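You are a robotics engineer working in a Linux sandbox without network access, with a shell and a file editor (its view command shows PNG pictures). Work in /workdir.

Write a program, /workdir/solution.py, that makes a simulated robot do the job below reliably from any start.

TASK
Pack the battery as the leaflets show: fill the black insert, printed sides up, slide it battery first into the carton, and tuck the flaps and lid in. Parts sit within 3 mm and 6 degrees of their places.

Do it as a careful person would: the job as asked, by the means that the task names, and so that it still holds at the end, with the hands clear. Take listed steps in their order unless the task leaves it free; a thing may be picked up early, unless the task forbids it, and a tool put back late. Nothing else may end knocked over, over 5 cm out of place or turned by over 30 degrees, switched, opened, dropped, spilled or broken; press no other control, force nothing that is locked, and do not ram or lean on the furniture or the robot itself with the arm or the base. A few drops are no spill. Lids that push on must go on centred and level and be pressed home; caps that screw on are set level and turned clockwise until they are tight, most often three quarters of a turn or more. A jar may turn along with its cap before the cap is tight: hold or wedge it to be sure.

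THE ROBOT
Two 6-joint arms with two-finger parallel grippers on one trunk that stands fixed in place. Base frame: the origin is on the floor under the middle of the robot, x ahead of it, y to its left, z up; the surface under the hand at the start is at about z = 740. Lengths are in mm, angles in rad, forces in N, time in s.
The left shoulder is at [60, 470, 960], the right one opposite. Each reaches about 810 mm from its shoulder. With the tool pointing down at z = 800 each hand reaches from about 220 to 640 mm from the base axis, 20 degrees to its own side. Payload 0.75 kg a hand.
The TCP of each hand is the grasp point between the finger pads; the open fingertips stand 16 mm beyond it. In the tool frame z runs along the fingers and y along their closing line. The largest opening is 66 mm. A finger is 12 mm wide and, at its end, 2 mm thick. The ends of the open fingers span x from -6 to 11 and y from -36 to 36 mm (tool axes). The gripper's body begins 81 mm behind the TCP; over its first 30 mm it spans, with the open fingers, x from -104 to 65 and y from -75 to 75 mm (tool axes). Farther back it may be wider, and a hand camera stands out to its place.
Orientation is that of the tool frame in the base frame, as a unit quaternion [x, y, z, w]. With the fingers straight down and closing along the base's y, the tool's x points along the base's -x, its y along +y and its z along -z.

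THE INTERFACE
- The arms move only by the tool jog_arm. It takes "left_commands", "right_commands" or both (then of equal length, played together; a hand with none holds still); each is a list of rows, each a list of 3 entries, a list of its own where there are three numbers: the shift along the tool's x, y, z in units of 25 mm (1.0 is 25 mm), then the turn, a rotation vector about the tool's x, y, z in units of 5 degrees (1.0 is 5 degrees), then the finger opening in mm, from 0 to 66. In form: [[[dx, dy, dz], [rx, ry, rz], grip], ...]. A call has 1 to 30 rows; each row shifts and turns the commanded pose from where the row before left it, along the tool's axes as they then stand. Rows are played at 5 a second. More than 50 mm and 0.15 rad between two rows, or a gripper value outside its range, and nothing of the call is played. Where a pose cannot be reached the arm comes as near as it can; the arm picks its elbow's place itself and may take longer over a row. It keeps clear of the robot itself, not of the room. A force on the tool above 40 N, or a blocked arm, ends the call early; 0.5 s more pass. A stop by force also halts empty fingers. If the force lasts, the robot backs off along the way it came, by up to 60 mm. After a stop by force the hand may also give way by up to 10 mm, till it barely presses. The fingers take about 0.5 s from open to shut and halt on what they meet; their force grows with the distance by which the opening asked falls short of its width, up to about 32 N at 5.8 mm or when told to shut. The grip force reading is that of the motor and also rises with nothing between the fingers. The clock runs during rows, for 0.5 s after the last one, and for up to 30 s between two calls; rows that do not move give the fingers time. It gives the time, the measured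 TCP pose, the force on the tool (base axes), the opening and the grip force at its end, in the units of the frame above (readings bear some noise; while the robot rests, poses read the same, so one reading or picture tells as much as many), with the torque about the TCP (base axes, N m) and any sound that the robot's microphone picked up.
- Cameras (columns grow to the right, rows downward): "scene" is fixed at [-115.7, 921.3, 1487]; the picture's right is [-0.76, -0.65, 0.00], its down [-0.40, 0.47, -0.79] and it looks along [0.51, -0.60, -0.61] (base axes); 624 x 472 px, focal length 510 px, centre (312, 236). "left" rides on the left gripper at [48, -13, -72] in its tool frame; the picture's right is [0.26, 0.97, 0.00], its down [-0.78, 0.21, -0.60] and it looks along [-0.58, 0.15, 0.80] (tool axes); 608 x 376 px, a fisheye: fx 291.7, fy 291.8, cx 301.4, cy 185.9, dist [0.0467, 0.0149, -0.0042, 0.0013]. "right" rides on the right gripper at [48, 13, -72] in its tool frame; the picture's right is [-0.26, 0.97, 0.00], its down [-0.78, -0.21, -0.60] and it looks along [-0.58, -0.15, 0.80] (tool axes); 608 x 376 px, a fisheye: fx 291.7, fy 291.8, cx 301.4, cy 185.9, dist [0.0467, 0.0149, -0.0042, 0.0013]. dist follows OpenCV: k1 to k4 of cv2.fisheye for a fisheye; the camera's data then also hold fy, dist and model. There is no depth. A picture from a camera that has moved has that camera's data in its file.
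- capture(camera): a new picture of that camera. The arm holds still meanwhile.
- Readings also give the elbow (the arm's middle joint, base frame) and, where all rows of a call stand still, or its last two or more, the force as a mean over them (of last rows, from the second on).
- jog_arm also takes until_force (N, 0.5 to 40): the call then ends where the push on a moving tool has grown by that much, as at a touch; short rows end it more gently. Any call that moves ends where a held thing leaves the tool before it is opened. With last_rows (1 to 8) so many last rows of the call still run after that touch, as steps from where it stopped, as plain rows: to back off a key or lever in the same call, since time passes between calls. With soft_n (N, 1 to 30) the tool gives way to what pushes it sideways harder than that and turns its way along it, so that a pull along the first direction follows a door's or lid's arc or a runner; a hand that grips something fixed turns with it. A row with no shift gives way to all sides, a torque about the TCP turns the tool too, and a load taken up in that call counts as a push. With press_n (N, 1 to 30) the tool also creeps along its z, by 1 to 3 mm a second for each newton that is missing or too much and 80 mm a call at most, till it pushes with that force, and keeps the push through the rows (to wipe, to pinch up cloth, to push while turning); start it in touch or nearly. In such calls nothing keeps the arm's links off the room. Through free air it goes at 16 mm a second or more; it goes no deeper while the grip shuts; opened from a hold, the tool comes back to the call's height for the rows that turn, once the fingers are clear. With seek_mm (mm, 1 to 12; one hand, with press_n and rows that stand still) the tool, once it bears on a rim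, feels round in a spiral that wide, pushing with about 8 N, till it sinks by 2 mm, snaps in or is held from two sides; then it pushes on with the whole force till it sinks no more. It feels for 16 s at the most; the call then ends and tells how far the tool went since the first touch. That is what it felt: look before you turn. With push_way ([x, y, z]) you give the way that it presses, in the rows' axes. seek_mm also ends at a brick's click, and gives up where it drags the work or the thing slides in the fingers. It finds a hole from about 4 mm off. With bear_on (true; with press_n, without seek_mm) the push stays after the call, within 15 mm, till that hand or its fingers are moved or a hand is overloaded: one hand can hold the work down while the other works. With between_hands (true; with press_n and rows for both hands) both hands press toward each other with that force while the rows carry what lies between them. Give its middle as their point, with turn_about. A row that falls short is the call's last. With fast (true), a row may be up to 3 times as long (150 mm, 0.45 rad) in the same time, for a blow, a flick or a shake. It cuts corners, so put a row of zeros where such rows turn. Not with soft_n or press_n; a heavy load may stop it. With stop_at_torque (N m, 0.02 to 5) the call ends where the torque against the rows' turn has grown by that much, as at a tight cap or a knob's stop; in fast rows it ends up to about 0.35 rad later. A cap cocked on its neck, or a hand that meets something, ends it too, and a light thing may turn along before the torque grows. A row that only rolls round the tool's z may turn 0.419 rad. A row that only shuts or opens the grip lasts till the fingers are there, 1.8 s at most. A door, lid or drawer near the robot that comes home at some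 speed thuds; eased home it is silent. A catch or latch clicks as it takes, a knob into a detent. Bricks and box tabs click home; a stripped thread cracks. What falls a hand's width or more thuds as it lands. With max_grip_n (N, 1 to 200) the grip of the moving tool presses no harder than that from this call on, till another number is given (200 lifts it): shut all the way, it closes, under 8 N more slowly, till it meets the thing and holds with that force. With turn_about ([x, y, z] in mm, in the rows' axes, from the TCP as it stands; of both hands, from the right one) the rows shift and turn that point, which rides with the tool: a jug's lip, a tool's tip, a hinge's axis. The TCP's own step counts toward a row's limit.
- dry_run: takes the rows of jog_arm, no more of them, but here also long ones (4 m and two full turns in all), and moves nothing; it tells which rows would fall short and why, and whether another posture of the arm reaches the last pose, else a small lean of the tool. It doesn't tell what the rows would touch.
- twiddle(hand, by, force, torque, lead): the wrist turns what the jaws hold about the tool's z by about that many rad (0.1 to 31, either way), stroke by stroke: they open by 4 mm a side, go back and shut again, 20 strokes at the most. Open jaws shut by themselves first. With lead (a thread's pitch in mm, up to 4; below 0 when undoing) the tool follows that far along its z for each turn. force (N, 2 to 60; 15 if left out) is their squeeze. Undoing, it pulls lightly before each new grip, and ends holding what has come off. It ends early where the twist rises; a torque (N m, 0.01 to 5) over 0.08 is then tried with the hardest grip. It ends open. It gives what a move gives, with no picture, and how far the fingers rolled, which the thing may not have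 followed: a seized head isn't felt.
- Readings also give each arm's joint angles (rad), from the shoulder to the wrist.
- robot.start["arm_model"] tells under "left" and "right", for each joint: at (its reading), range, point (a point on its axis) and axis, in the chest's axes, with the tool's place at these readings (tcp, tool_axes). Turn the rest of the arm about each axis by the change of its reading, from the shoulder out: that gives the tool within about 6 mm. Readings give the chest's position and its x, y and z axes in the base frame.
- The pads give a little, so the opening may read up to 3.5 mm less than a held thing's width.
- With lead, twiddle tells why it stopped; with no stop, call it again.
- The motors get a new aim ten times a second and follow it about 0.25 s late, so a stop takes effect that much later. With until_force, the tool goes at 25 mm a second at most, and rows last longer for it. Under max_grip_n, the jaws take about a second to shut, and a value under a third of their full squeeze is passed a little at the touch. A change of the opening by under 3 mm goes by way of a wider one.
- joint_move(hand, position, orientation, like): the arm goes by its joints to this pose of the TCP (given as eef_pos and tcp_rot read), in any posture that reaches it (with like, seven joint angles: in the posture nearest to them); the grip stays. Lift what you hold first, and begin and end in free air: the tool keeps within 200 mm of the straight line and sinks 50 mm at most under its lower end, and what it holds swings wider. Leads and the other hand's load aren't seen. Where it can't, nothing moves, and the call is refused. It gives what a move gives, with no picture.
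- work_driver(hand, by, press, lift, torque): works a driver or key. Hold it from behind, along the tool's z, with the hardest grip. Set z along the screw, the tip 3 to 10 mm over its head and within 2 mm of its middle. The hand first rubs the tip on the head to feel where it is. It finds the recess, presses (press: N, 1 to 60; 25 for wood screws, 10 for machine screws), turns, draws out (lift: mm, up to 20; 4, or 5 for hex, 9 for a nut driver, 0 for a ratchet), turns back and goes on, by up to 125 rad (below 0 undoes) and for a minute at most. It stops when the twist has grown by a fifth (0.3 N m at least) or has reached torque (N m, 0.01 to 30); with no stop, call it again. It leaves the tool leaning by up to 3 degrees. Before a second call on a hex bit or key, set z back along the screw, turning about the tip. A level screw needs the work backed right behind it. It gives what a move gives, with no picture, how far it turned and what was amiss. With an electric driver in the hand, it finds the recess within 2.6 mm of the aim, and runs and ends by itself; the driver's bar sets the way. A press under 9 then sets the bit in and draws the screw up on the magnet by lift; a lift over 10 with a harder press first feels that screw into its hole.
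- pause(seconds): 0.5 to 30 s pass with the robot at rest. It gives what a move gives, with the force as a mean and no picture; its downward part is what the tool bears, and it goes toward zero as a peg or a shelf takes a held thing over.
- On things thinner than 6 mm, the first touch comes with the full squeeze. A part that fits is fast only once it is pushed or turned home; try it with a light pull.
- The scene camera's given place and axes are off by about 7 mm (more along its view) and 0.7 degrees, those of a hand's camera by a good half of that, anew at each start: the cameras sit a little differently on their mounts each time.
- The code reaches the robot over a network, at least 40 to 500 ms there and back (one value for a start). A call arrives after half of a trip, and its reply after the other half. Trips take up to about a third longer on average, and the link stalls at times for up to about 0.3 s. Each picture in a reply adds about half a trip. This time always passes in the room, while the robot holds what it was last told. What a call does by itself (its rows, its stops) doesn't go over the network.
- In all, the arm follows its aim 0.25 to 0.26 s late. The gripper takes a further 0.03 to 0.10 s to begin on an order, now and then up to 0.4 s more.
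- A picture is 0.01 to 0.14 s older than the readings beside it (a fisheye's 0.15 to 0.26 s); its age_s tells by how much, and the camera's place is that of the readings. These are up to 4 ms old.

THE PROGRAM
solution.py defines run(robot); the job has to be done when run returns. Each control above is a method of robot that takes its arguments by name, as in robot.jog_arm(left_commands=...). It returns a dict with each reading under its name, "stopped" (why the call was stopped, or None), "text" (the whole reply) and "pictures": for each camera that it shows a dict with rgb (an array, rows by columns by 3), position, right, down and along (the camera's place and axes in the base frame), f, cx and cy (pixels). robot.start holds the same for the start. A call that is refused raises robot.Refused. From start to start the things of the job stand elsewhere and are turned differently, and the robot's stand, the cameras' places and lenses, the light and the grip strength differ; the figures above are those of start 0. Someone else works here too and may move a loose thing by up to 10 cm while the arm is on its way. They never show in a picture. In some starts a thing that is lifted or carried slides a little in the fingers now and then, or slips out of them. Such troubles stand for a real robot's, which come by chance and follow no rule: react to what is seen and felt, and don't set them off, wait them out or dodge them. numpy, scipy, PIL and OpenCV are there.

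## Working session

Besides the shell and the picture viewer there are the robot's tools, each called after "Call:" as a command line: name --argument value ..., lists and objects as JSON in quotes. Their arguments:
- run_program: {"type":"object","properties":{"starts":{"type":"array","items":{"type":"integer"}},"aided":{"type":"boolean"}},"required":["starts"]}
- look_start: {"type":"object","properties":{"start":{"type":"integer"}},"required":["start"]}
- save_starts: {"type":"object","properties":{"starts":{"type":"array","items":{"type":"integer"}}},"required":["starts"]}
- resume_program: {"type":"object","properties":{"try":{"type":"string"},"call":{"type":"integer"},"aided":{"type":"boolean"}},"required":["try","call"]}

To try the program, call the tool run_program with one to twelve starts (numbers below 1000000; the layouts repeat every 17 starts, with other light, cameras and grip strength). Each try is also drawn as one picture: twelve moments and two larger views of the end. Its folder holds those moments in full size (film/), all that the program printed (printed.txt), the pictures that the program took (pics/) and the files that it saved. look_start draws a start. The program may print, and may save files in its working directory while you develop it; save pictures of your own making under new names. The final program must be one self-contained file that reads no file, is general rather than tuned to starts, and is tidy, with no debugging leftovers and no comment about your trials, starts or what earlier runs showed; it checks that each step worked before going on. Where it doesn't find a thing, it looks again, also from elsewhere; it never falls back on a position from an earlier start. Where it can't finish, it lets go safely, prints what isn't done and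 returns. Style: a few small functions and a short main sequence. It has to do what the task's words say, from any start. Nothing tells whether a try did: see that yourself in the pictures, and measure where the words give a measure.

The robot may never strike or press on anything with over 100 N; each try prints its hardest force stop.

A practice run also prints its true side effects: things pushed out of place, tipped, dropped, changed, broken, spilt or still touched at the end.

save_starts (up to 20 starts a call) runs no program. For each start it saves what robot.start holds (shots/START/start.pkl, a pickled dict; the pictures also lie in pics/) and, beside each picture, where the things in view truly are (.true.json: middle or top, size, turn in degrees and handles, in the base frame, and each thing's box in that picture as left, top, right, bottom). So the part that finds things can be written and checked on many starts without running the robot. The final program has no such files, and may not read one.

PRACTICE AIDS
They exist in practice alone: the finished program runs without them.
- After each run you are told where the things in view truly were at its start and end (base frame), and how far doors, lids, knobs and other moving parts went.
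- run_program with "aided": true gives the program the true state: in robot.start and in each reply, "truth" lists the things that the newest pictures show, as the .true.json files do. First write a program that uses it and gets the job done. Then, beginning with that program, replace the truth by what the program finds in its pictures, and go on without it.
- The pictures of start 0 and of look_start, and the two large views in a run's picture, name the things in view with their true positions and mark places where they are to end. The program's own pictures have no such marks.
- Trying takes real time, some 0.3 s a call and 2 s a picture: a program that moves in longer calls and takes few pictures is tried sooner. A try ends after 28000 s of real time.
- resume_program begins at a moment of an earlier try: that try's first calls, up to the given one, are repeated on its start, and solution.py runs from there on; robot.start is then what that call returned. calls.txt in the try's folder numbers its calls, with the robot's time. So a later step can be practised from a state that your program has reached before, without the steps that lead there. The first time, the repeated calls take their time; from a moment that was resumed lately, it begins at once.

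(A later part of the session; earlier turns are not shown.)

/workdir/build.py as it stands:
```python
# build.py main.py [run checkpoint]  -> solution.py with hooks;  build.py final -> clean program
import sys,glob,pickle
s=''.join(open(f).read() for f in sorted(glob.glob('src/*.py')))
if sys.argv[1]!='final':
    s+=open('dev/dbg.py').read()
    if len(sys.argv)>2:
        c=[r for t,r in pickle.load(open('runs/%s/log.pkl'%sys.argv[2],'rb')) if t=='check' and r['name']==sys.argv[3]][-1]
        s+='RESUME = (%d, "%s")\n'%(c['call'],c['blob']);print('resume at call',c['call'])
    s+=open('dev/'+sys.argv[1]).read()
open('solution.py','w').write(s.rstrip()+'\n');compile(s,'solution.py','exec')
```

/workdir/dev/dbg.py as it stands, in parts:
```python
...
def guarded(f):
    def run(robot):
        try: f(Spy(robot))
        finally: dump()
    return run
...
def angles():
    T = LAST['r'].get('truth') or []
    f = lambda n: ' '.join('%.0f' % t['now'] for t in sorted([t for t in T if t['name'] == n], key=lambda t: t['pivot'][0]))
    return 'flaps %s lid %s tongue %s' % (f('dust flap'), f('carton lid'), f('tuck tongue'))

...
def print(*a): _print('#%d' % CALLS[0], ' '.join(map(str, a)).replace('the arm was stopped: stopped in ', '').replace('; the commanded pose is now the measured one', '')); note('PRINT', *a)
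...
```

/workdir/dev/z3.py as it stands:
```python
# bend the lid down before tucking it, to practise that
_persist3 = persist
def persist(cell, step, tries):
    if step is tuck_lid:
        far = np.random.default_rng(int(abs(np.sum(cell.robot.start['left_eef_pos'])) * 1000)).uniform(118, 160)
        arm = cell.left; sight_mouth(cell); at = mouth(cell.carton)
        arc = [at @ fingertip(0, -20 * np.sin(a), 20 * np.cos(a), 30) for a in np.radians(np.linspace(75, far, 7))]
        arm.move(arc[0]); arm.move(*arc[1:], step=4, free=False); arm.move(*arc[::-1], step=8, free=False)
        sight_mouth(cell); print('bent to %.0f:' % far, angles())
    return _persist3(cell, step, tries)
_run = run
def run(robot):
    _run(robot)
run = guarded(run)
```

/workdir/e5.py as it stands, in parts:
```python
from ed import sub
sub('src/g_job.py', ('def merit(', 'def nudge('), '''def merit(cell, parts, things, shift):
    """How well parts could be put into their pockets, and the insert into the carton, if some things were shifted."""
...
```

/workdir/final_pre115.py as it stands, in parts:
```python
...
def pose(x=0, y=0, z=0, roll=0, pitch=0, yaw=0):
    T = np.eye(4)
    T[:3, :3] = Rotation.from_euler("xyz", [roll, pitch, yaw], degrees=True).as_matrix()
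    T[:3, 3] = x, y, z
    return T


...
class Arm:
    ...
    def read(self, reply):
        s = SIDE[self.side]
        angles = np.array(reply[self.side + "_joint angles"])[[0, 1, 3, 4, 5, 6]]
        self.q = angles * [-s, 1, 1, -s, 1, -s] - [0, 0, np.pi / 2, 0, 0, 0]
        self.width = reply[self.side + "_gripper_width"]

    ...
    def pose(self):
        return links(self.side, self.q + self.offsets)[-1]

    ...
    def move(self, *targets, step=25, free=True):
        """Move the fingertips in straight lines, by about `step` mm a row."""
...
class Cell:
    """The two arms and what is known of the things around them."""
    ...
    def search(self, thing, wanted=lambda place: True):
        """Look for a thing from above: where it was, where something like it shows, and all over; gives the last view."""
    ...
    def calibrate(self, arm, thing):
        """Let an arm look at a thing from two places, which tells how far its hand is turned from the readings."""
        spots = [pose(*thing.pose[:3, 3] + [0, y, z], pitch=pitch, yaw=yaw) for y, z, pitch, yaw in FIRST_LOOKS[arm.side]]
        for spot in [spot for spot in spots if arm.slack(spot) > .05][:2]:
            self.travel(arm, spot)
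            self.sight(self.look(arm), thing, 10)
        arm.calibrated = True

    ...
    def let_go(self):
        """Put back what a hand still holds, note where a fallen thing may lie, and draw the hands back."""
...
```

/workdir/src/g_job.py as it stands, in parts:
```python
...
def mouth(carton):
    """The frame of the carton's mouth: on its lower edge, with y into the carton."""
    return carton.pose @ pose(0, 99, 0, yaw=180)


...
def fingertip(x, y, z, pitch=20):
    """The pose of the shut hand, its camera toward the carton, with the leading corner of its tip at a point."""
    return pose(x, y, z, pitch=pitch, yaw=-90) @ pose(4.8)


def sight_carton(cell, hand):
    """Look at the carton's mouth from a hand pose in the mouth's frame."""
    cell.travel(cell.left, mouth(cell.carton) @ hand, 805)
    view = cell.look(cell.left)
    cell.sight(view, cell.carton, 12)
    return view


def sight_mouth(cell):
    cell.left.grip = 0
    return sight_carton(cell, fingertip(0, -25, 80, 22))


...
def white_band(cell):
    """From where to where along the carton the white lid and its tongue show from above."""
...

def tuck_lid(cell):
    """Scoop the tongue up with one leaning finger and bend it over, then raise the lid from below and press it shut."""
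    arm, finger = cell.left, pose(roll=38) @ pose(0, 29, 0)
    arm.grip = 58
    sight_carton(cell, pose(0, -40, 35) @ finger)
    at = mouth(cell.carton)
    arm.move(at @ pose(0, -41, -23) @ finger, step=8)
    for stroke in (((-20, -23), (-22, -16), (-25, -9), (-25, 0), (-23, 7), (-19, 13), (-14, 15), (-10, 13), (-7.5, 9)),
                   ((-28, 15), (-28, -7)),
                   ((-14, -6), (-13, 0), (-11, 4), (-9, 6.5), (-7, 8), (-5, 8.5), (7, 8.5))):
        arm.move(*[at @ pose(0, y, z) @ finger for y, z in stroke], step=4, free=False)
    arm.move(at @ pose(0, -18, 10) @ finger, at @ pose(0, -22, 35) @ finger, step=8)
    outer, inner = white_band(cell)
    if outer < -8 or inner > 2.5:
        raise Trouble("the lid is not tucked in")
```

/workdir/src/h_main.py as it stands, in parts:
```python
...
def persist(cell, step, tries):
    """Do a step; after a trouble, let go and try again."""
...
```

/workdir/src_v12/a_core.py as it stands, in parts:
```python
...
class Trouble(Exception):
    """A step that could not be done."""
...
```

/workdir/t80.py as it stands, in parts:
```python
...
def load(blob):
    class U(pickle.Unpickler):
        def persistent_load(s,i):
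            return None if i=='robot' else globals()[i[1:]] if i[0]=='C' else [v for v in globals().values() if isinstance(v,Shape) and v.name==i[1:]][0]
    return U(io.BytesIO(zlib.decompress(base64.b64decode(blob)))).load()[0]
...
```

```bash
cd /workdir && cat > dev/z4.py <<'EOF'
# bend the lid of the empty carton down and try ways of raising it
def bend(cell, far):
    arm = cell.left; sight_mouth(cell); at = mouth(cell.carton)
    arc = [at @ fingertip(0, -20 * np.sin(a), 20 * np.cos(a), 30) for a in np.radians(np.linspace(70, far, 8))]
    arm.move(arc[0]); arm.move(*arc[1:], step=4, free=False); arm.move(*arc[::-1], step=8, free=False)
    sight_mouth(cell); print('bent to %.0f:' % far, angles())
def way_a(cell, roll=50):
    arm, finger = cell.left, pose(roll=roll) @ pose(0, 29, 0)
    arm.grip = 58
    sight_carton(cell, pose(0, -40, 35) @ finger)
    at = mouth(cell.carton)
    arm.move(at @ pose(0, -41, -23) @ finger, step=8)
    arm.move(*[at @ pose(0, y, z) @ finger for y, z in ((-17, -23), (-19, -16), (-21, -9), (-22, 0), (-21, 7))], step=4, free=False)
    arm.move(at @ pose(0, -40, 5) @ finger, at @ pose(0, -40, 35) @ finger, step=8)
    sight_mouth(cell); print('  A:', angles())
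def way_b(cell):
    arm, finger = cell.left, pose(yaw=-90) @ pose(roll=38) @ pose(0, 29, 0)
    arm.grip = 58
    sight_carton(cell, pose(-66, -13, 45) @ finger)
    at = mouth(cell.carton)
    arm.move(at @ pose(-66, -13, -24) @ finger, step=8)
    arm.move(*[at @ pose(*p) @ finger for p in ((-46, -13, -24), (-46, -15, -12), (-46, -16, 0))], step=4, free=False)
    arm.move(at @ pose(-66, -16, 0) @ finger, at @ pose(-66, -16, 45) @ finger, step=8)
    sight_mouth(cell); print('  B:', angles())
def run(robot):
    cell = Cell(robot)
    cell.search(cell.carton); cell.calibrate(cell.left, cell.carton)
    persist(cell, fold_flaps, 2)
    for far, way in ((150, way_a), (170, way_a), (150, way_b), (170, way_b)):
        try:
            bend(cell, far); way(cell)
        except Trouble as t:
            print('trouble', t); cell.let_go()
run = guarded(run)
EOF
python3 build.py z4.py && grep -n "^HAND" -B1 -A8 src/*.py | head -30; ls shots | head -30 | tr '\n' ' '; python3 - <<'EOF'
import json,glob
f=sorted(glob.glob('/workdir/shots/1/pics/*scene*.true.json'))
print(f)
for t in json.load(open(f[0])): print(t if isinstance(t,str) else {k:t[k] for k in t if k!='box'})
EOF
```

```text
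src/e_grips.py-5-LEAFLETS = 72, .36                                  # how near behind the rest's middle they may stand, and their slope
src/e_grips.py:6:HAND = np.array([(x, y * side, z) for side in (1, -1) for x, y, z in (
src/e_grips.py-7-    (-21, 75, 81), (28, 75, 81), (-65, 30, 70), (-45, 30, 70), (60, 25, 97), (118, 25, 111), (-21, 65, 41))])
src/e_grips.py-8-FINGERTIP = np.vstack([[(-4.8, 0, -.5), (4.8, 0, .3), (-4.8, 3, -.7)], np.linspace((-4.8, 1.6, -.7), (-10.3, 13.2, 27), 19),
src/e_grips.py-9-                       np.linspace((4.8, 3, .3), (14.4, 3.4, 27), 7)])
src/e_grips.py-10-AT_EASE = 15                                        # the most that easy reach counts for
src/e_grips.py-11-Grip = namedtuple("Grip", "hand awkwardness width opening force")
src/e_grips.py-12-
src/e_grips.py-13-
src/e_grips.py-14-def grips(middle, pitches, shifts, width, openings, force, awkwardness=0):
0 1 10 1000 1001 1002 1003 1004 1005 1006 1007 1008 1009 1010 1011 1012 1013 1014 1015 1016 1017 1018 1019 1020 1021 1022 1023 1024 1025 1026 ['/workdir/shots/1/pics/000_scene.true.json']
time_s
things
```

Call:
run_program --starts '[3074,3075,3076,3077]' --aided true

```text
start 3074: the program ran to its end; ended at 202 s after 76 calls; force stops 0; side effects: none; picture: runs/117_start3074/film.png
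truly, at the start (base frame, mm): pocket insert middle [332.0, 37.0, 747.0], turned 90.0 degrees; replacement battery middle [459.0, 208.0, 762.0], turned -88.0 degrees; warranty booklet middle [467.0, 19.0, 761.0], turned -88.0 degrees; adhesive strip pack middle [433.0, 107.0, 761.0], turned -88.0 degrees; adhesive strip pack middle [493.0, 110.0, 761.0], turned -88.0 degrees; open battery carton middle [320.0, 440.0, 780.0], turned 180.0 degrees; tuck tongue middle [320.0, 316.0, 768.0], turned to 80.0 degrees (shut -20.0, open 90.0); dust flap middle [376.0, 332.0, 781.0], turned to 105.0 degrees (shut 0.0, open 150.0); dust flap middle [264.0, 332.0, 781.0], turned to 105.0 degrees (shut 0.0, open 150.0); carton lid middle [320.0, 331.0, 769.0], turned to 100.0 degrees (shut 0.0, open 175.0); parts rest middle [463.0, 118.0, 750.0], turned -88.0 degrees; leaflet middle [676.0, 15.0, 873.0], turned -85.0 degrees; white cell nest middle [475.0, -338.0, 746.0], turned -90.0 degrees
truly, at the end (base frame, mm): pocket insert middle [332.0, 37.0, 747.0], turned 90.0 degrees; replacement battery middle [459.0, 208.0, 762.0], turned -88.0 degrees; warranty booklet middle [467.0, 19.0, 761.0], turned -88.0 degrees; adhesive strip pack middle [433.0, 107.0, 761.0], turned -88.0 degrees; adhesive strip pack middle [493.0, 110.0, 761.0], turned -88.0 degrees; open battery carton middle [320.0, 440.0, 780.0], turned 180.0 degrees; dust flap middle [273.0, 335.0, 781.0], turned to 44.7 degrees (shut 0.0, open 150.0); carton lid middle [320.0, 334.0, 764.0], turned to 139.8 degrees (shut 0.0, open 175.0); tuck tongue middle [320.0, 325.0, 753.0], turned to 95.0 degrees (shut -20.0, open 90.0); dust flap middle [367.0, 335.0, 781.0], turned to 45.0 degrees (shut 0.0, open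 150.0); blue cell nest middle [475.0, -423.0, 746.0], turned -90.0 degrees; yellow cell nest middle [475.0, -508.0, 746.0], turned -90.0 degrees; white cell nest middle [475.0, -338.0, 746.0], turned -90.0 degrees; parts rest middle [463.0, 118.0, 750.0], turned -88.0 degrees; short sample battery middle [625.0, -425.0, 762.0], turned 0.0 degrees; long sample battery middle [625.0, -503.0, 762.0], turned 0.0 degrees
truly, parts that move: tuck tongue turns from -20 (shut) to 90 (open) degrees: 80 at the start, 78.7 to 95 on the way, 95 at the end; dust flap turns from 0 (shut) to 150 (open) degrees: 105 at the start, -0 to 105 on the way, 45 at the end; dust flap turns from 0 (shut) to 150 (open) degrees: 105 at the start, -0 to 105 on the way, 44.7 at the end; carton lid turns from 0 (shut) to 175 (open) degrees: 100 at the start, 70.3 to 175 on the way, 139.8 at the end; dust flap turns from 0 (shut) to 150 (open) degrees: 43.7 at the start, 43.7 to 44 on the way, 44 at the end; dust flap turns from 0 (shut) to 150 (open) degrees: 44.6 at the start, 44.6 to 44.6 on the way, 44.6 at the end; dust flap turns from 0 (shut) to 150 (open) degrees: 44.2 at the start, 44.2 to 44.2 on the way, 44.2 at the end
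#27 bent to 150: flaps 44 44 lid 127 tongue 80
#36   A: flaps 44 44 lid 92 tongue 79
#43 bent to 170: flaps 44 44 lid 140 tongue 94
#50   A: flaps 44 45 lid 111 tongue 94
#57 bent to 150: flaps 44 45 lid 124 tongue 94
#60 trouble the arm was stopped: out of reach
#70 bent to 170: flaps 45 45 lid 140 tongue 95
#73 trouble the arm was stopped: out of reach

start 3075: the program ran to its end; ended at 223 s after 82 calls; force stops 0; side effects: none; picture: runs/117_start3075/film.png
truly, at the start (base frame, mm): pocket insert middle [353.0, 66.0, 747.0], turned 75.0 degrees; replacement battery middle [530.0, 178.0, 762.0], turned -85.0 degrees; warranty booklet middle [547.0, -11.0, 761.0], turned -85.0 degrees; adhesive strip pack middle [509.0, 76.0, 761.0], turned -85.0 degrees; adhesive strip pack middle [569.0, 81.0, 761.0], turned -85.0 degrees; open battery carton middle [420.0, 490.0, 780.0], turned 180.0 degrees; dust flap middle [364.0, 382.0, 781.0], turned to 105.0 degrees (shut 0.0, open 150.0); tuck tongue middle [420.0, 366.0, 768.0], turned to 80.0 degrees (shut -20.0, open 90.0); carton lid middle [420.0, 381.0, 769.0], turned to 100.0 degrees (shut 0.0, open 175.0); parts rest middle [538.0, 88.0, 750.0], turned -85.0 degrees; dust flap middle [476.0, 382.0, 781.0], turned to 105.0 degrees (shut 0.0, open 150.0); white cell nest middle [575.0, -288.0, 746.0], turned -90.0 degrees; blue cell nest middle [575.0, -373.0, 746.0], turned -90.0 degrees
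truly, at the end (base frame, mm): pocket insert middle [353.0, 66.0, 747.0], turned 75.0 degrees; replacement battery middle [530.0, 178.0, 762.0], turned -85.0 degrees; warranty booklet middle [547.0, -11.0, 761.0], turned -85.0 degrees; adhesive strip pack middle [509.0, 76.0, 761.0], turned -85.0 degrees; open battery carton middle [419.0, 490.0, 780.0], turned 180.0 degrees; tuck tongue middle [419.0, 366.0, 768.0], turned to 95.0 degrees (shut -20.0, open 90.0); carton lid middle [419.0, 381.0, 770.0], turned to 96.1 degrees (shut 0.0, open 175.0); dust flap middle [372.0, 385.0, 781.0], turned to 45.5 degrees (shut 0.0, open 150.0); dust flap middle [466.0, 384.0, 781.0], turned to 45.7 degrees (shut 0.0, open 150.0); parts rest middle [538.0, 88.0, 750.0], turned -85.0 degrees; leaflet middle [689.0, 530.0, 873.0], turned -87.0 degrees; yellow cell nest middle [575.0, -458.0, 746.0], turned -90.0 degrees; blue cell nest middle [575.0, -373.0, 746.0], turned -90.0 degrees; white cell nest middle [575.0, -288.0, 746.0], turned -90.0 degrees; leaflet middle [729.0, 72.0, 873.0], turned -88.0 degrees
truly, parts that move: dust flap turns from 0 (shut) to 150 (open) degrees: 105 at the start, -0 to 105 on the way, 45.2 at the end; tuck tongue turns from -20 (shut) to 90 (open) degrees: 80 at the start, 75 to 95 on the way, 95 at the end; carton lid turns from 0 (shut) to 175 (open) degrees: 100 at the start, 64.2 to 175 on the way, 96.1 at the end; dust flap turns from 0 (shut) to 150 (open) degrees: 105 at the start, -0 to 105 on the way, 44.9 at the end; dust flap turns from 0 (shut) to 150 (open) degrees: 44.6 at the start, 44.6 to 44.6 on the way, 44.6 at the end; dust flap turns from 0 (shut) to 150 (open) degrees: 44 at the start, 44 to 44 on the way, 44 at the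 end; dust flap turns from 0 (shut) to 150 (open) degrees: 44.7 at the start, 44.7 to 45.3 on the way, 45.3 at the end; dust flap turns from 0 (shut) to 150 (open) degrees: 44.1 at the start, 44.1 to 44.8 on the way, 44.8 at the end
#27 bent to 150: flaps 44 44 lid 130 tongue 80
#36   A: flaps 44 45 lid 100 tongue 75
#43 bent to 170: flaps 44 45 lid 140 tongue 84
#52   A: flaps 45 45 lid 106 tongue 81
#59 bent to 150: flaps 45 45 lid 127 tongue 81
#67   B: flaps 45 45 lid 95 tongue 81
#74 bent to 170: flaps 45 46 lid 141 tongue 95
#82   B: flaps 46 46 lid 96 tongue 95

start 3076: the program ran to its end; ended at 240 s after 82 calls; force stops 0; side effects: none; picture: runs/117_start3076/film.png
truly, at the start (base frame, mm): pocket insert middle [281.0, 132.0, 747.0], turned -71.0 degrees; replacement battery middle [488.0, 283.0, 762.0], turned -85.0 degrees; warranty booklet middle [506.0, 94.0, 761.0], turned -85.0 degrees; adhesive strip pack middle [468.0, 181.0, 761.0], turned -85.0 degrees; adhesive strip pack middle [528.0, 187.0, 761.0], turned -85.0 degrees; open battery carton middle [370.0, 540.0, 780.0], turned 180.0 degrees; tuck tongue middle [370.0, 416.0, 768.0], turned to 80.0 degrees (shut -20.0, open 90.0); carton lid middle [370.0, 431.0, 769.0], turned to 100.0 degrees (shut 0.0, open 175.0); dust flap middle [426.0, 432.0, 781.0], turned to 105.0 degrees (shut 0.0, open 150.0); parts rest middle [497.0, 194.0, 750.0], turned -85.0 degrees; white cell nest middle [525.0, -238.0, 746.0], turned -90.0 degrees; leaflet middle [699.0, 118.0, 873.0], turned -85.0 degrees; blue cell nest middle [525.0, -323.0, 746.0], turned -90.0 degrees; leaflet middle [645.0, 576.0, 873.0], turned -87.0 degrees; slim sample battery middle [675.0,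 -247.0, 762.0], turned 0.0 degrees
truly, at the end (base frame, mm): pocket insert middle [281.0, 132.0, 747.0], turned -71.0 degrees; replacement battery middle [488.0, 283.0, 762.0], turned -85.0 degrees; warranty booklet middle [506.0, 94.0, 761.0], turned -85.0 degrees; open battery carton middle [369.0, 540.0, 780.0], turned 180.0 degrees; tuck tongue middle [369.0, 417.0, 768.0], turned to 95.0 degrees (shut -20.0, open 90.0); carton lid middle [369.0, 431.0, 770.0], turned to 96.0 degrees (shut 0.0, open 175.0); dust flap middle [416.0, 435.0, 781.0], turned to 45.1 degrees (shut 0.0, open 150.0); dust flap middle [322.0, 435.0, 781.0], turned to 44.8 degrees (shut 0.0, open 150.0); parts rest middle [497.0, 194.0, 750.0], turned -85.0 degrees; yellow cell nest middle [525.0, -408.0, 746.0], turned -90.0 degrees; leaflet middle [645.0, 576.0, 873.0], turned -87.0 degrees; blue cell nest middle [525.0, -323.0, 746.0], turned -90.0 degrees; white cell nest middle [525.0, -238.0, 746.0], turned -90.0 degrees; long sample battery middle [675.0, -403.0, 762.0], turned 0.0 degrees; short sample battery middle [675.0, -325.0, 762.0], turned 0.0 degrees; leaflet middle [699.0, 118.0, 873.0], turned -85.0 degrees
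truly, parts that move: tuck tongue turns from -20 (shut) to 90 (open) degrees: 80 at the start, 77.4 to 95 on the way, 95 at the end; carton lid turns from 0 (shut) to 175 (open) degrees: 100 at the start, 64 to 175 on the way, 96 at the end; dust flap turns from 0 (shut) to 150 (open) degrees: 105 at the start, 43.3 to 105 on the way, 44 at the end; dust flap turns from 0 (shut) to 150 (open) degrees: 105 at the start, -0 to 105 on the way, 44.4 at the end; dust flap turns from 0 (shut) to 150 (open) degrees: 105 at the start, -0 to 105 on the way, 45 at the end; dust flap turns from 0 (shut) to 150 (open) degrees: 44.5 at the start, 44.5 to 44.5 on the way, 44.5 at the end; dust flap turns from 0 (shut) to 150 (open) degrees: 44 at the start, 44 to 44 on the way, 44 at the end; dust flap turns from 0 (shut) to 150 (open) degrees: 44.3 at the start, 44.3 to 44.3 on the way, 44.3 at the end
#27 bent to 150: flaps 43 44 lid 129 tongue 80
#36   A: flaps 44 44 lid 92 tongue 77
#43 bent to 170: flaps 44 44 lid 140 tongue 95
#52   A: flaps 44 44 lid 140 tongue 95
#59 bent to 150: flaps 44 45 lid 140 tongue 95
#67   B: flaps 44 45 lid 95 tongue 95
#74 bent to 170: flaps 45 45 lid 140 tongue 95
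#82   B: flaps 45 45 lid 96 tongue 95

start 3077: the program ran to its end; ended at 233 s after 84 calls; force stops 0; side effects: none; picture: runs/117_start3077/film.png
truly, at the start (base frame, mm): pocket insert middle [276.0, 124.0, 747.0], turned 93.0 degrees; replacement battery middle [417.0, 294.0, 762.0], turned -81.0 degrees; warranty booklet middle [446.0, 107.0, 761.0], turned -81.0 degrees; adhesive strip pack middle [403.0, 191.0, 761.0], turned -81.0 degrees; adhesive strip pack middle [462.0, 200.0, 761.0], turned -81.0 degrees; open battery carton middle [370.0, 490.0, 780.0], turned 180.0 degrees; dust flap middle [425.0, 382.0, 781.0], turned to 105.0 degrees (shut 0.0, open 150.0); carton lid middle [369.0, 381.0, 769.0], turned to 100.0 degrees (shut 0.0, open 175.0); tuck tongue middle [369.0, 366.0, 768.0], turned to 80.0 degrees (shut -20.0, open 90.0); parts rest middle [431.0, 205.0, 750.0], turned -81.0 degrees; leaflet middle [670.0, 57.0, 873.0], turned -90.0 degrees; white cell nest middle [525.0, -288.0, 746.0], turned -90.0 degrees
truly, at the end (base frame, mm): pocket insert middle [276.0, 124.0, 747.0], turned 93.0 degrees; replacement battery middle [418.0, 295.0, 762.0], turned -82.0 degrees; warranty booklet middle [446.0, 107.0, 761.0], turned -81.0 degrees; adhesive strip pack middle [403.0, 191.0, 761.0], turned -81.0 degrees; adhesive strip pack middle [462.0, 200.0, 761.0], turned -81.0 degrees; open battery carton middle [369.0, 490.0, 780.0], turned 180.0 degrees; tuck tongue middle [369.0, 367.0, 768.0], turned to 95.0 degrees (shut -20.0, open 90.0); carton lid middle [369.0, 381.0, 770.0], turned to 95.9 degrees (shut 0.0, open 175.0); dust flap middle [322.0, 385.0, 781.0], turned to 45.4 degrees (shut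 0.0, open 150.0); dust flap middle [416.0, 385.0, 781.0], turned to 45.5 degrees (shut 0.0, open 150.0); parts rest middle [431.0, 205.0, 750.0], turned -81.0 degrees; yellow cell nest middle [525.0, -458.0, 746.0], turned -90.0 degrees; blue cell nest middle [525.0, -373.0, 746.0], turned -90.0 degrees; white cell nest middle [525.0, -288.0, 746.0], turned -90.0 degrees; leaflet middle [723.0, 527.0, 873.0], turned -95.0 degrees; long sample battery middle [675.0, -453.0, 762.0], turned 0.0 degrees
truly, parts that move: dust flap turns from 0 (shut) to 150 (open) degrees: 105 at the start, 105 to 105 on the way, 105 at the end; carton lid turns from 0 (shut) to 175 (open) degrees: 100 at the start, 64.3 to 175 on the way, 95.9 at the end; tuck tongue turns from -20 (shut) to 90 (open) degrees: 80 at the start, 79.4 to 95 on the way, 95 at the end; dust flap turns from 0 (shut) to 150 (open) degrees: 105 at the start, 105 to 105 on the way, 105 at the end; dust flap turns from 0 (shut) to 150 (open) degrees: 105 at the start, 105 to 105 on the way, 105 at the end; dust flap turns from 0 (shut) to 150 (open) degrees: -0 at the start, -0 to 45.3 on the way, 45.3 at the end; dust flap turns from 0 (shut) to 150 (open) degrees: 105 at the start, -0 to 105 on the way, 44.7 at the end; dust flap turns from 0 (shut) to 150 (open) degrees: 44.7 at the start, 44.7 to 44.7 on the way, 44.7 at the end
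#27 bent to 150: flaps 44 44 lid 131 tongue 80
#36   A: flaps 44 44 lid 93 tongue 79
#43 bent to 170: flaps 44 45 lid 140 tongue 95
#52   A: flaps 44 45 lid 107 tongue 95
#59 bent to 150: flaps 45 45 lid 126 tongue 95
#68   B: flaps 45 45 lid 100 tongue 95
#75 bent to 170: flaps 45 45 lid 140 tongue 95
#84   B: flaps 45 46 lid 96 tongue 95
```

```bash
cd /workdir && python3 - <<'EOF'
s=open('src/g_job.py').read()
i=s.index('def tuck_lid(cell):')
s=s[:i]+'''def work_lid(cell, aside, lean, *strokes):
    """Go under the lid with the tip of one leaning finger and make strokes with it, given along the carton and upward."""
    def finger(y, z):
        return pose(aside, y, z, roll=lean) @ pose(0, 29, 0)

    arm = cell.left
    arm.grip = 58
    sight_carton(cell, finger(-40, 35))
    at = mouth(cell.carton)
    arm.move(at @ finger(-41, -23), step=8)
    for stroke in strokes:
        arm.move(*[at @ finger(y, z) for y, z in stroke], step=4, free=False)
    arm.move(at @ finger(-18, 10), at @ finger(-22, 35), step=8)


def tuck_lid(cell):
    """Scoop the tongue up and bend it over, then raise the lid and press it shut; one that hangs too low is lifted for the next try."""
    work_lid(cell, 0, 38,
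             ((-20, -23), (-22, -16), (-25, -9), (-25, 0), (-23, 7), (-19, 13), (-14, 15), (-10, 13), (-7.5, 9)),
             ((-28, 15), (-28, -7)),
             ((-14, -6), (-13, 0), (-11, 4), (-9, 6.5), (-7, 8), (-5, 8.5), (7, 8.5)))
    outer, inner = white_band(cell)
    if outer < -8 or inner > 2.5:
        work_lid(cell, -15, 52, ((-16, -23), (-18, -16), (-21, -9), (-22, 0)))
        raise Trouble("the lid is not tucked in")
'''
open('src/g_job.py','w').write(s)
EOF
grep -n "^def pose" -A8 src/a_core.py; sed -i 's/uniform(118, 160)/uniform(146, 172)/' dev/z3.py && python3 build.py z3.py; grep -n "white_band\|outer" runs/116_start94/printed.txt | head; cat runs/116_start94/printed.txt
```

```text
24:def pose(x=0, y=0, z=0, roll=0, pitch=0, yaw=0):
25-    T = np.eye(4)
26-    T[:3, :3] = Rotation.from_euler("xyz", [roll, pitch, yaw], degrees=True).as_matrix()
27-    T[:3, 3] = x, y, z
28-    return T
29-
30-
31-def motion(twist):
32-    """The pose of a shift and a rotation vector."""
Trying again: the arm was stopped: stopped in row 10 (left hand): the held thing left the tool; the commanded pose is now the measured one
Trying again: the booklet had to be nudged
Trying again: the lid is not tucked in
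Trying again: the lid is not tucked in
Trying again: the lid is not tucked in
Trying again: the lid is not tucked in
Not done: tuck lid (the lid is not tucked in)
```

Call:
run_program --starts '[3091,3092,3093,3094,3095,3096]' --aided true

```text
start 3091: the program ran to its end; ended at 607 s after 302 calls; force stops 0; side effects: none; picture: runs/118_start3091/film.png
truly, at the start (base frame, mm): pocket insert middle [332.0, 37.0, 747.0], turned 90.0 degrees; replacement battery middle [459.0, 208.0, 762.0], turned -88.0 degrees; warranty booklet middle [467.0, 19.0, 761.0], turned -88.0 degrees; adhesive strip pack middle [433.0, 107.0, 761.0], turned -88.0 degrees; adhesive strip pack middle [493.0, 110.0, 761.0], turned -88.0 degrees; open battery carton middle [320.0, 440.0, 780.0], turned 180.0 degrees; dust flap middle [376.0, 332.0, 781.0], turned to 105.0 degrees (shut 0.0, open 150.0); tuck tongue middle [320.0, 316.0, 768.0], turned to 80.0 degrees (shut -20.0, open 90.0); carton lid middle [320.0, 331.0, 769.0], turned to 100.0 degrees (shut 0.0, open 175.0); dust flap middle [264.0, 332.0, 781.0], turned to 105.0 degrees (shut 0.0, open 150.0); parts rest middle [463.0, 118.0, 750.0], turned -88.0 degrees; leaflet middle [676.0, 15.0, 873.0], turned -85.0 degrees; white cell nest middle [475.0, -338.0, 746.0], turned -90.0 degrees
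truly, at the end (base frame, mm): open battery carton middle [321.0, 440.0, 780.0], turned 180.0 degrees; tuck tongue middle [321.0, 344.0, 788.0], turned to -7.4 degrees (shut -20.0, open 90.0); carton lid middle [321.0, 338.0, 780.0], turned to 11.5 degrees (shut 0.0, open 175.0); blue cell nest middle [475.0, -423.0, 746.0], turned -90.0 degrees; yellow cell nest middle [475.0, -508.0, 746.0], turned -90.0 degrees; white cell nest middle [475.0, -338.0, 746.0], turned -90.0 degrees; short sample battery middle [625.0, -425.0, 762.0], turned 0.0 degrees; leaflet middle [666.0, 482.0, 873.0], turned -97.0 degrees; long sample battery middle [625.0, -503.0, 762.0], turned 0.0 degrees; slim sample battery middle [625.0, -347.0, 762.0], turned 0.0 degrees; cell rest middle [625.0, -425.0, 750.0], turned -90.0 degrees; parts rest middle [463.0, 118.0, 750.0], turned -88.0 degrees
truly, parts that move: dust flap turns from 0 (shut) to 150 (open) degrees: 105 at the start, -0 to 105 on the way, 44.5 at the end; tuck tongue turns from -20 (shut) to 90 (open) degrees: 80 at the start, -25 to 80.1 on the way, -7.4 at the end; carton lid turns from 0 (shut) to 175 (open) degrees: 100 at the start, -0 to 169.1 on the way, 11.5 at the end; dust flap turns from 0 (shut) to 150 (open) degrees: 105 at the start, -0 to 105 on the way, 43.5 at the end; dust flap turns from 0 (shut) to 150 (open) degrees: 105 at the start, 42.9 to 105 on the way, 44 at the end; dust flap turns from 0 (shut) to 150 (open) degrees: 44 at the start, 44 to 44 on the way, 44 at the end; dust flap turns from 0 (shut) to 150 (open) degrees: 43.7 at the start, 43.7 to 43.7 on the way, 43.7 at the end; dust flap turns from 0 (shut) to 150 (open) degrees: 43.9 at the start, 1.7 to 44.4 on the way, 5.7 at the end
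#272 bent to 161: flaps 44 44 lid 135 tongue 80
#288 Trying again: the lid is not tucked in
#302 The battery is packed.

start 3092: the program ran to its end; ended at 672 s after 334 calls; force stops 0; side effects: none; picture: runs/118_start3092/film.png
truly, at the start (base frame, mm): pocket insert middle [353.0, 66.0, 747.0], turned 75.0 degrees; replacement battery middle [530.0, 178.0, 762.0], turned -85.0 degrees; adhesive strip pack middle [509.0, 76.0, 761.0], turned -85.0 degrees; adhesive strip pack middle [569.0, 81.0, 761.0], turned -85.0 degrees; open battery carton middle [420.0, 490.0, 780.0], turned 180.0 degrees; tuck tongue middle [420.0, 366.0, 768.0], turned to 80.0 degrees (shut -20.0, open 90.0); white cell nest middle [575.0, -288.0, 746.0], turned -90.0 degrees; carton lid middle [420.0, 381.0, 769.0], turned to 100.0 degrees (shut 0.0, open 175.0); parts rest middle [538.0, 88.0, 750.0], turned -85.0 degrees; blue cell nest middle [575.0, -373.0, 746.0], turned -90.0 degrees; leaflet middle [729.0, 72.0, 873.0], turned -88.0 degrees; slim sample battery middle [725.0, -297.0, 762.0], turned 0.0 degrees; yellow cell nest middle [575.0, -458.0, 746.0], turned -90.0 degrees
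truly, at the end (base frame, mm): open battery carton middle [420.0, 490.0, 780.0], turned 180.0 degrees; tuck tongue middle [420.0, 394.0, 788.0], turned to -7.3 degrees (shut -20.0, open 90.0); carton lid middle [420.0, 388.0, 780.0], turned to 11.4 degrees (shut 0.0, open 175.0); yellow cell nest middle [575.0, -458.0, 746.0], turned -90.0 degrees; blue cell nest middle [575.0, -373.0, 746.0], turned -90.0 degrees; white cell nest middle [575.0, -288.0, 746.0], turned -90.0 degrees; leaflet middle [689.0, 530.0, 873.0], turned -87.0 degrees
truly, parts that move: tuck tongue turns from -20 (shut) to 90 (open) degrees: 80 at the start, -25 to 90.7 on the way, -7.3 at the end; carton lid turns from 0 (shut) to 175 (open) degrees: 100 at the start, -0 to 175 on the way, 11.4 at the end; dust flap turns from 0 (shut) to 150 (open) degrees: 105 at the start, -0 to 105 on the way, 43.5 at the end; dust flap turns from 0 (shut) to 150 (open) degrees: 105 at the start, 1.7 to 105 on the way, 5.6 at the end; dust flap turns from 0 (shut) to 150 (open) degrees: 105 at the start, 105 to 105 on the way, 105 at the end; dust flap turns from 0 (shut) to 150 (open) degrees: 105 at the start, 1.7 to 105 on the way, 5.6 at the end; dust flap turns from 0 (shut) to 150 (open) degrees: 105 at the start, 105 to 105 on the way, 105 at the end; dust flap turns from 0 (shut) to 150 (open) degrees: 105 at the start, 105 to 105 on the way, 105 at the end
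#23 Trying again: the insert is not where it was
#304 bent to 166: flaps 44 44 lid 139 tongue 91
#320 Trying again: the lid is not tucked in
#334 The battery is packed.

start 3093: the program ran to its end; ended at 1291 s after 591 calls; force stops 0; side effects: none; picture: runs/118_start3093/film.png
truly, at the start (base frame, mm): pocket insert middle [281.0, 132.0, 747.0], turned -71.0 degrees; replacement battery middle [488.0, 283.0, 762.0], turned -85.0 degrees; warranty booklet middle [506.0, 94.0, 761.0], turned -85.0 degrees; adhesive strip pack middle [468.0, 181.0, 761.0], turned -85.0 degrees; adhesive strip pack middle [528.0, 186.0, 761.0], turned -85.0 degrees; open battery carton middle [370.0, 540.0, 780.0], turned 180.0 degrees; dust flap middle [314.0, 432.0, 781.0], turned to 105.0 degrees (shut 0.0, open 150.0); tuck tongue middle [370.0, 416.0, 768.0], turned to 80.0 degrees (shut -20.0, open 90.0); carton lid middle [370.0, 431.0, 769.0], turned to 100.0 degrees (shut 0.0, open 175.0); dust flap middle [426.0, 432.0, 781.0], turned to 105.0 degrees (shut 0.0, open 150.0); parts rest middle [497.0, 194.0, 750.0], turned -85.0 degrees
truly, at the end (base frame, mm): open battery carton middle [371.0, 540.0, 780.0], turned 180.0 degrees; tuck tongue middle [371.0, 444.0, 788.0], turned to -7.4 degrees (shut -20.0, open 90.0); carton lid middle [371.0, 438.0, 780.0], turned to 11.6 degrees (shut 0.0, open 175.0); yellow cell nest middle [525.0, -408.0, 746.0], turned -90.0 degrees; blue cell nest middle [525.0, -323.0, 746.0], turned -90.0 degrees; white cell nest middle [525.0, -238.0, 746.0], turned -90.0 degrees; leaflet middle [645.0, 576.0, 873.0], turned -87.0 degrees; parts rest middle [497.0, 194.0, 750.0], turned -85.0 degrees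; long sample battery middle [675.0, -403.0, 762.0], turned 0.0 degrees; short sample battery middle [675.0, -325.0, 762.0], turned 0.0 degrees; cell rest middle [675.0, -325.0, 750.0], turned -90.0 degrees
truly, parts that move: dust flap turns from 0 (shut) to 150 (open) degrees: 105 at the start, 105 to 105 on the way, 105 at the end; tuck tongue turns from -20 (shut) to 90 (open) degrees: 80 at the start, -25 to 95 on the way, -7.4 at the end; carton lid turns from 0 (shut) to 175 (open) degrees: 100 at the start, -0 to 175 on the way, 11.6 at the end; dust flap turns from 0 (shut) to 150 (open) degrees: 105 at the start, -0 to 105 on the way, 43.8 at the end; dust flap turns from 0 (shut) to 150 (open) degrees: 105 at the start, 105 to 105 on the way, 105 at the end; dust flap turns from 0 (shut) to 150 (open) degrees: 105 at the start, 105 to 105 on the way, 105 at the end; dust flap turns from 0 (shut) to 150 (open) degrees: 105 at the start, 105 to 105 on the way, 105 at the end; dust flap turns from 0 (shut) to 150 (open) degrees: 105 at the start, 105 to 105 on the way, 105 at the end
#196 Trying again: the insert catches in the carton's mouth
#253 Trying again: row 14 (left hand): the held thing left the tool
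#313 Trying again: the strip pack has turned in the fingers
#339 Trying again: the strip pack is not held
#388 Trying again: the strip pack had to be nudged
#558 bent to 167: flaps 43 44 lid 140 tongue 95
#576 Trying again: the lid is not tucked in
#591 The battery is packed.

start 3094: the program ran to its end; ended at 578 s after 297 calls; force stops 0; side effects: none; picture: runs/118_start3094/film.png
truly, at the start (base frame, mm): pocket insert middle [276.0, 124.0, 747.0], turned 93.0 degrees; replacement battery middle [418.0, 294.0, 762.0], turned -81.0 degrees; warranty booklet middle [446.0, 106.0, 761.0], turned -81.0 degrees; adhesive strip pack middle [403.0, 191.0, 761.0], turned -81.0 degrees; adhesive strip pack middle [462.0, 200.0, 761.0], turned -81.0 degrees; open battery carton middle [370.0, 490.0, 780.0], turned 180.0 degrees; dust flap middle [313.0, 383.0, 781.0], turned to 105.0 degrees (shut 0.0, open 150.0); carton lid middle [369.0, 381.0, 769.0], turned to 100.0 degrees (shut 0.0, open 175.0); dust flap middle [425.0, 382.0, 781.0], turned to 105.0 degrees (shut 0.0, open 150.0); tuck tongue middle [369.0, 366.0, 768.0], turned to 80.0 degrees (shut -20.0, open 90.0); parts rest middle [431.0, 205.0, 750.0], turned -81.0 degrees; leaflet middle [670.0, 57.0, 873.0], turned -90.0 degrees; white cell nest middle [525.0, -288.0, 746.0], turned -90.0 degrees
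truly, at the end (base frame, mm): open battery carton middle [371.0, 490.0, 780.0], turned 180.0 degrees; tuck tongue middle [371.0, 394.0, 788.0], turned to -7.5 degrees (shut -20.0, open 90.0); carton lid middle [371.0, 388.0, 780.0], turned to 11.6 degrees (shut 0.0, open 175.0); yellow cell nest middle [525.0, -458.0, 746.0], turned -90.0 degrees; blue cell nest middle [525.0, -373.0, 746.0], turned -90.0 degrees; white cell nest middle [525.0, -288.0, 746.0], turned -90.0 degrees; parts rest middle [431.0, 205.0, 750.0], turned -81.0 degrees; long sample battery middle [675.0, -453.0, 762.0], turned 0.0 degrees; short sample battery middle [675.0, -375.0, 762.0], turned 0.0 degrees; cell rest middle [675.0, -375.0, 750.0], turned -90.0 degrees; slim sample battery middle [675.0, -297.0, 762.0], turned 0.0 degrees; leaflet middle [723.0, 527.0, 873.0], turned -95.0 degrees
truly, parts that move: dust flap turns from 0 (shut) to 150 (open) degrees: 105 at the start, 42.6 to 105 on the way, 44.1 at the end; carton lid turns from 0 (shut) to 175 (open) degrees: 100 at the start, -0 to 163.7 on the way, 11.6 at the end; dust flap turns from 0 (shut) to 150 (open) degrees: 105 at the start, 105 to 105 on the way, 105 at the end; tuck tongue turns from -20 (shut) to 90 (open) degrees: 80 at the start, -25 to 80.2 on the way, -7.5 at the end; dust flap turns from 0 (shut) to 150 (open) degrees: 105 at the start, 105 to 105 on the way, 105 at the end; dust flap turns from 0 (shut) to 150 (open) degrees: 105 at the start, 105 to 105 on the way, 105 at the end; dust flap turns from 0 (shut) to 150 (open) degrees: 105 at the start, -0 to 105 on the way, 43.8 at the end; dust flap turns from 0 (shut) to 150 (open) degrees: 105 at the start, 105 to 105 on the way, 105 at the end
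#267 bent to 154: flaps 44 44 lid 133 tongue 80
#283 Trying again: the lid is not tucked in
#297 The battery is packed.

start 3095: the program ran to its end; ended at 651 s after 311 calls; force stops 0; side effects: none; picture: runs/118_start3095/film.png
truly, at the start (base frame, mm): pocket insert middle [335.0, 31.0, 747.0], turned -99.0 degrees; replacement battery middle [479.0, 58.0, 762.0], turned -88.0 degrees; warranty booklet middle [487.0, -132.0, 761.0], turned -88.0 degrees; adhesive strip pack middle [453.0, -43.0, 761.0], turned -88.0 degrees; adhesive strip pack middle [513.0, -41.0, 761.0], turned -88.0 degrees; open battery carton middle [370.0, 340.0, 780.0], turned 180.0 degrees; dust flap middle [314.0, 232.0, 781.0], turned to 105.0 degrees (shut 0.0, open 150.0); tuck tongue middle [370.0, 216.0, 768.0], turned to 80.0 degrees (shut -20.0, open 90.0); carton lid middle [370.0, 231.0, 769.0], turned to 100.0 degrees (shut 0.0, open 175.0); dust flap middle [426.0, 232.0, 781.0], turned to 105.0 degrees (shut 0.0, open 150.0); parts rest middle [483.0, -32.0, 750.0], turned -88.0 degrees; leaflet middle [675.0, -81.0, 873.0], turned -88.0 degrees
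truly, at the end (base frame, mm): open battery carton middle [371.0, 340.0, 780.0], turned 180.0 degrees; tuck tongue middle [371.0, 244.0, 788.0], turned to -7.3 degrees (shut -20.0, open 90.0); carton lid middle [371.0, 238.0, 780.0], turned to 11.4 degrees (shut 0.0, open 175.0); white cell nest middle [525.0, -438.0, 746.0], turned -90.0 degrees; blue cell nest middle [525.0, -523.0, 746.0], turned -90.0 degrees; yellow cell nest middle [525.0, -608.0, 746.0], turned -90.0 degrees; slim sample battery middle [675.0, -447.0, 762.0], turned 0.0 degrees; short sample battery middle [675.0, -525.0, 762.0], turned 0.0 degrees; leaflet middle [736.0, 385.0, 873.0], turned -91.0 degrees; cell rest middle [675.0, -525.0, 750.0], turned -90.0 degrees; folded red t-shirt middle [420.0, 798.0, 769.0], turned -89.0 degrees
truly, parts that move: dust flap turns from 0 (shut) to 150 (open) degrees: 105 at the start, 105 to 105 on the way, 105 at the end; tuck tongue turns from -20 (shut) to 90 (open) degrees: 80 at the start, -25 to 80.1 on the way, -7.3 at the end; carton lid turns from 0 (shut) to 175 (open) degrees: 100 at the start, -0 to 162.9 on the way, 11.4 at the end; dust flap turns from 0 (shut) to 150 (open) degrees: 105 at the start, -0 to 105 on the way, 5.7 at the end; dust flap turns from 0 (shut) to 150 (open) degrees: 105 at the start, 44 to 105 on the way, 44.2 at the end; dust flap turns from 0 (shut) to 150 (open) degrees: 105 at the start, 105 to 105 on the way, 105 at the end; dust flap turns from 0 (shut) to 150 (open) degrees: 105 at the start, 105 to 105 on the way, 105 at the end; dust flap turns from 0 (shut) to 150 (open) degrees: 105 at the start, -0 to 105 on the way, 5.7 at the end
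#282 bent to 152: flaps 43 44 lid 132 tongue 80
#297 Trying again: the lid is not tucked in
#311 The battery is packed.

start 3096: the program ran to its end; ended at 747 s after 315 calls; force stops 0; side effects: none; picture: runs/118_start3096/film.png
truly, at the start (base frame, mm): pocket insert middle [345.0, -54.0, 747.0], turned 83.0 degrees; replacement battery middle [489.0, 77.0, 762.0], turned -93.0 degrees; warranty booklet middle [480.0, -113.0, 761.0], turned -93.0 degrees; adhesive strip pack middle [454.0, -22.0, 761.0], turned -93.0 degrees; adhesive strip pack middle [514.0, -25.0, 761.0], turned -93.0 degrees; open battery carton middle [370.0, 440.0, 780.0], turned 180.0 degrees; parts rest middle [485.0, -13.0, 750.0], turned -93.0 degrees; white cell nest middle [525.0, -338.0, 746.0], turned -90.0 degrees; tuck tongue middle [370.0, 316.0, 768.0], turned to 80.0 degrees (shut -20.0, open 90.0); carton lid middle [370.0, 331.0, 769.0], turned to 100.0 degrees (shut 0.0, open 175.0); dust flap middle [426.0, 332.0, 781.0], turned to 105.0 degrees (shut 0.0, open 150.0); blue cell nest middle [525.0, -423.0, 746.0], turned -90.0 degrees; slim sample battery middle [675.0, -347.0, 762.0], turned 0.0 degrees; leaflet middle [721.0, 26.0, 873.0], turned -90.0 degrees; yellow cell nest middle [525.0, -508.0, 746.0], turned -90.0 degrees; short sample battery middle [675.0, -425.0, 762.0], turned 0.0 degrees
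truly, at the end (base frame, mm): open battery carton middle [371.0, 440.0, 780.0], turned 180.0 degrees; tuck tongue middle [371.0, 344.0, 788.0], turned to -7.3 degrees (shut -20.0, open 90.0); carton lid middle [371.0, 338.0, 780.0], turned to 11.4 degrees (shut 0.0, open 175.0); blue cell nest middle [525.0, -423.0, 746.0], turned -90.0 degrees; leaflet middle [603.0, 482.0, 873.0], turned -97.0 degrees; yellow cell nest middle [525.0, -508.0, 746.0], turned -90.0 degrees; white cell nest middle [525.0, -338.0, 746.0], turned -90.0 degrees; short sample battery middle [675.0, -425.0, 762.0], turned 0.0 degrees; long sample battery middle [675.0, -503.0, 762.0], turned 0.0 degrees; slim sample battery middle [675.0, -347.0, 762.0], turned 0.0 degrees; cell rest middle [675.0, -425.0, 750.0], turned -90.0 degrees
truly, parts that move: tuck tongue turns from -20 (shut) to 90 (open) degrees: 80 at the start, -25 to 80.1 on the way, -7.3 at the end; carton lid turns from 0 (shut) to 175 (open) degrees: 100 at the start, -0 to 161.4 on the way, 11.4 at the end; dust flap turns from 0 (shut) to 150 (open) degrees: 105 at the start, 105 to 105 on the way, 105 at the end; dust flap turns from 0 (shut) to 150 (open) degrees: 105 at the start, 105 to 105 on the way, 105 at the end; dust flap turns from 0 (shut) to 150 (open) degrees: 105 at the start, 105 to 105 on the way, 105 at the end; dust flap turns from 0 (shut) to 150 (open) degrees: 105 at the start, 105 to 105 on the way, 105 at the end; dust flap turns from 0 (shut) to 150 (open) degrees: 105 at the start, 105 to 105 on the way, 105 at the end; dust flap turns from 0 (shut) to 150 (open) degrees: 105 at the start, 105 to 105 on the way, 105 at the end
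#285 bent to 149: flaps 43 43 lid 131 tongue 80
#301 Trying again: the lid is not tucked in
#315 The battery is packed.
```

```bash
cd /workdir && python3 build.py final && cp solution.py final_119.py && rm -rf src_v13 && cp -r src src_v13 && wc -l solution.py && diff final_116.py solution.py; grep -n "truth\|open(\|pickle" solution.py; ls runs | tail -8
```

```text
1321 solution.py
1268,1270c1268,1273
< def tuck_lid(cell):
<     """Scoop the tongue up with one leaning finger and bend it over, then raise the lid from below and press it shut."""
<     arm, finger = cell.left, pose(roll=38) @ pose(0, 29, 0)
---
> def work_lid(cell, aside, lean, *strokes):
>     """Go under the lid with the tip of one leaning finger and make strokes with it, given along the carton and upward."""
>     def finger(y, z):
>         return pose(aside, y, z, roll=lean) @ pose(0, 29, 0)
> 
>     arm = cell.left
1272c1275
<     sight_carton(cell, pose(0, -40, 35) @ finger)
---
>     sight_carton(cell, finger(-40, 35))
1274,1279c1277,1288
<     arm.move(at @ pose(0, -41, -23) @ finger, step=8)
<     for stroke in (((-20, -23), (-22, -16), (-25, -9), (-25, 0), (-23, 7), (-19, 13), (-14, 15), (-10, 13), (-7.5, 9)),
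<                    ((-28, 15), (-28, -7)),
<                    ((-14, -6), (-13, 0), (-11, 4), (-9, 6.5), (-7, 8), (-5, 8.5), (7, 8.5))):
<         arm.move(*[at @ pose(0, y, z) @ finger for y, z in stroke], step=4, free=False)
<     arm.move(at @ pose(0, -18, 10) @ finger, at @ pose(0, -22, 35) @ finger, step=8)
---
>     arm.move(at @ finger(-41, -23), step=8)
>     for stroke in strokes:
>         arm.move(*[at @ finger(y, z) for y, z in stroke], step=4, free=False)
>     arm.move(at @ finger(-18, 10), at @ finger(-22, 35), step=8)
> 
> 
> def tuck_lid(cell):
>     """Scoop the tongue up and bend it over, then raise the lid and press it shut; one that hangs too low is lifted for the next try."""
>     work_lid(cell, 0, 38,
>              ((-20, -23), (-22, -16), (-25, -9), (-25, 0), (-23, 7), (-19, 13), (-14, 15), (-10, 13), (-7.5, 9)),
>              ((-28, 15), (-28, -7)),
>              ((-14, -6), (-13, 0), (-11, 4), (-9, 6.5), (-7, 8), (-5, 8.5), (7, 8.5)))
1281a1291
>         work_lid(cell, -15, 52, ((-16, -23), (-18, -16), (-21, -9), (-22, 0)))
1283,1284d1292
< 
< 
117_start3076
117_start3077
118_start3091
118_start3092
118_start3093
118_start3094
118_start3095
118_start3096
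```

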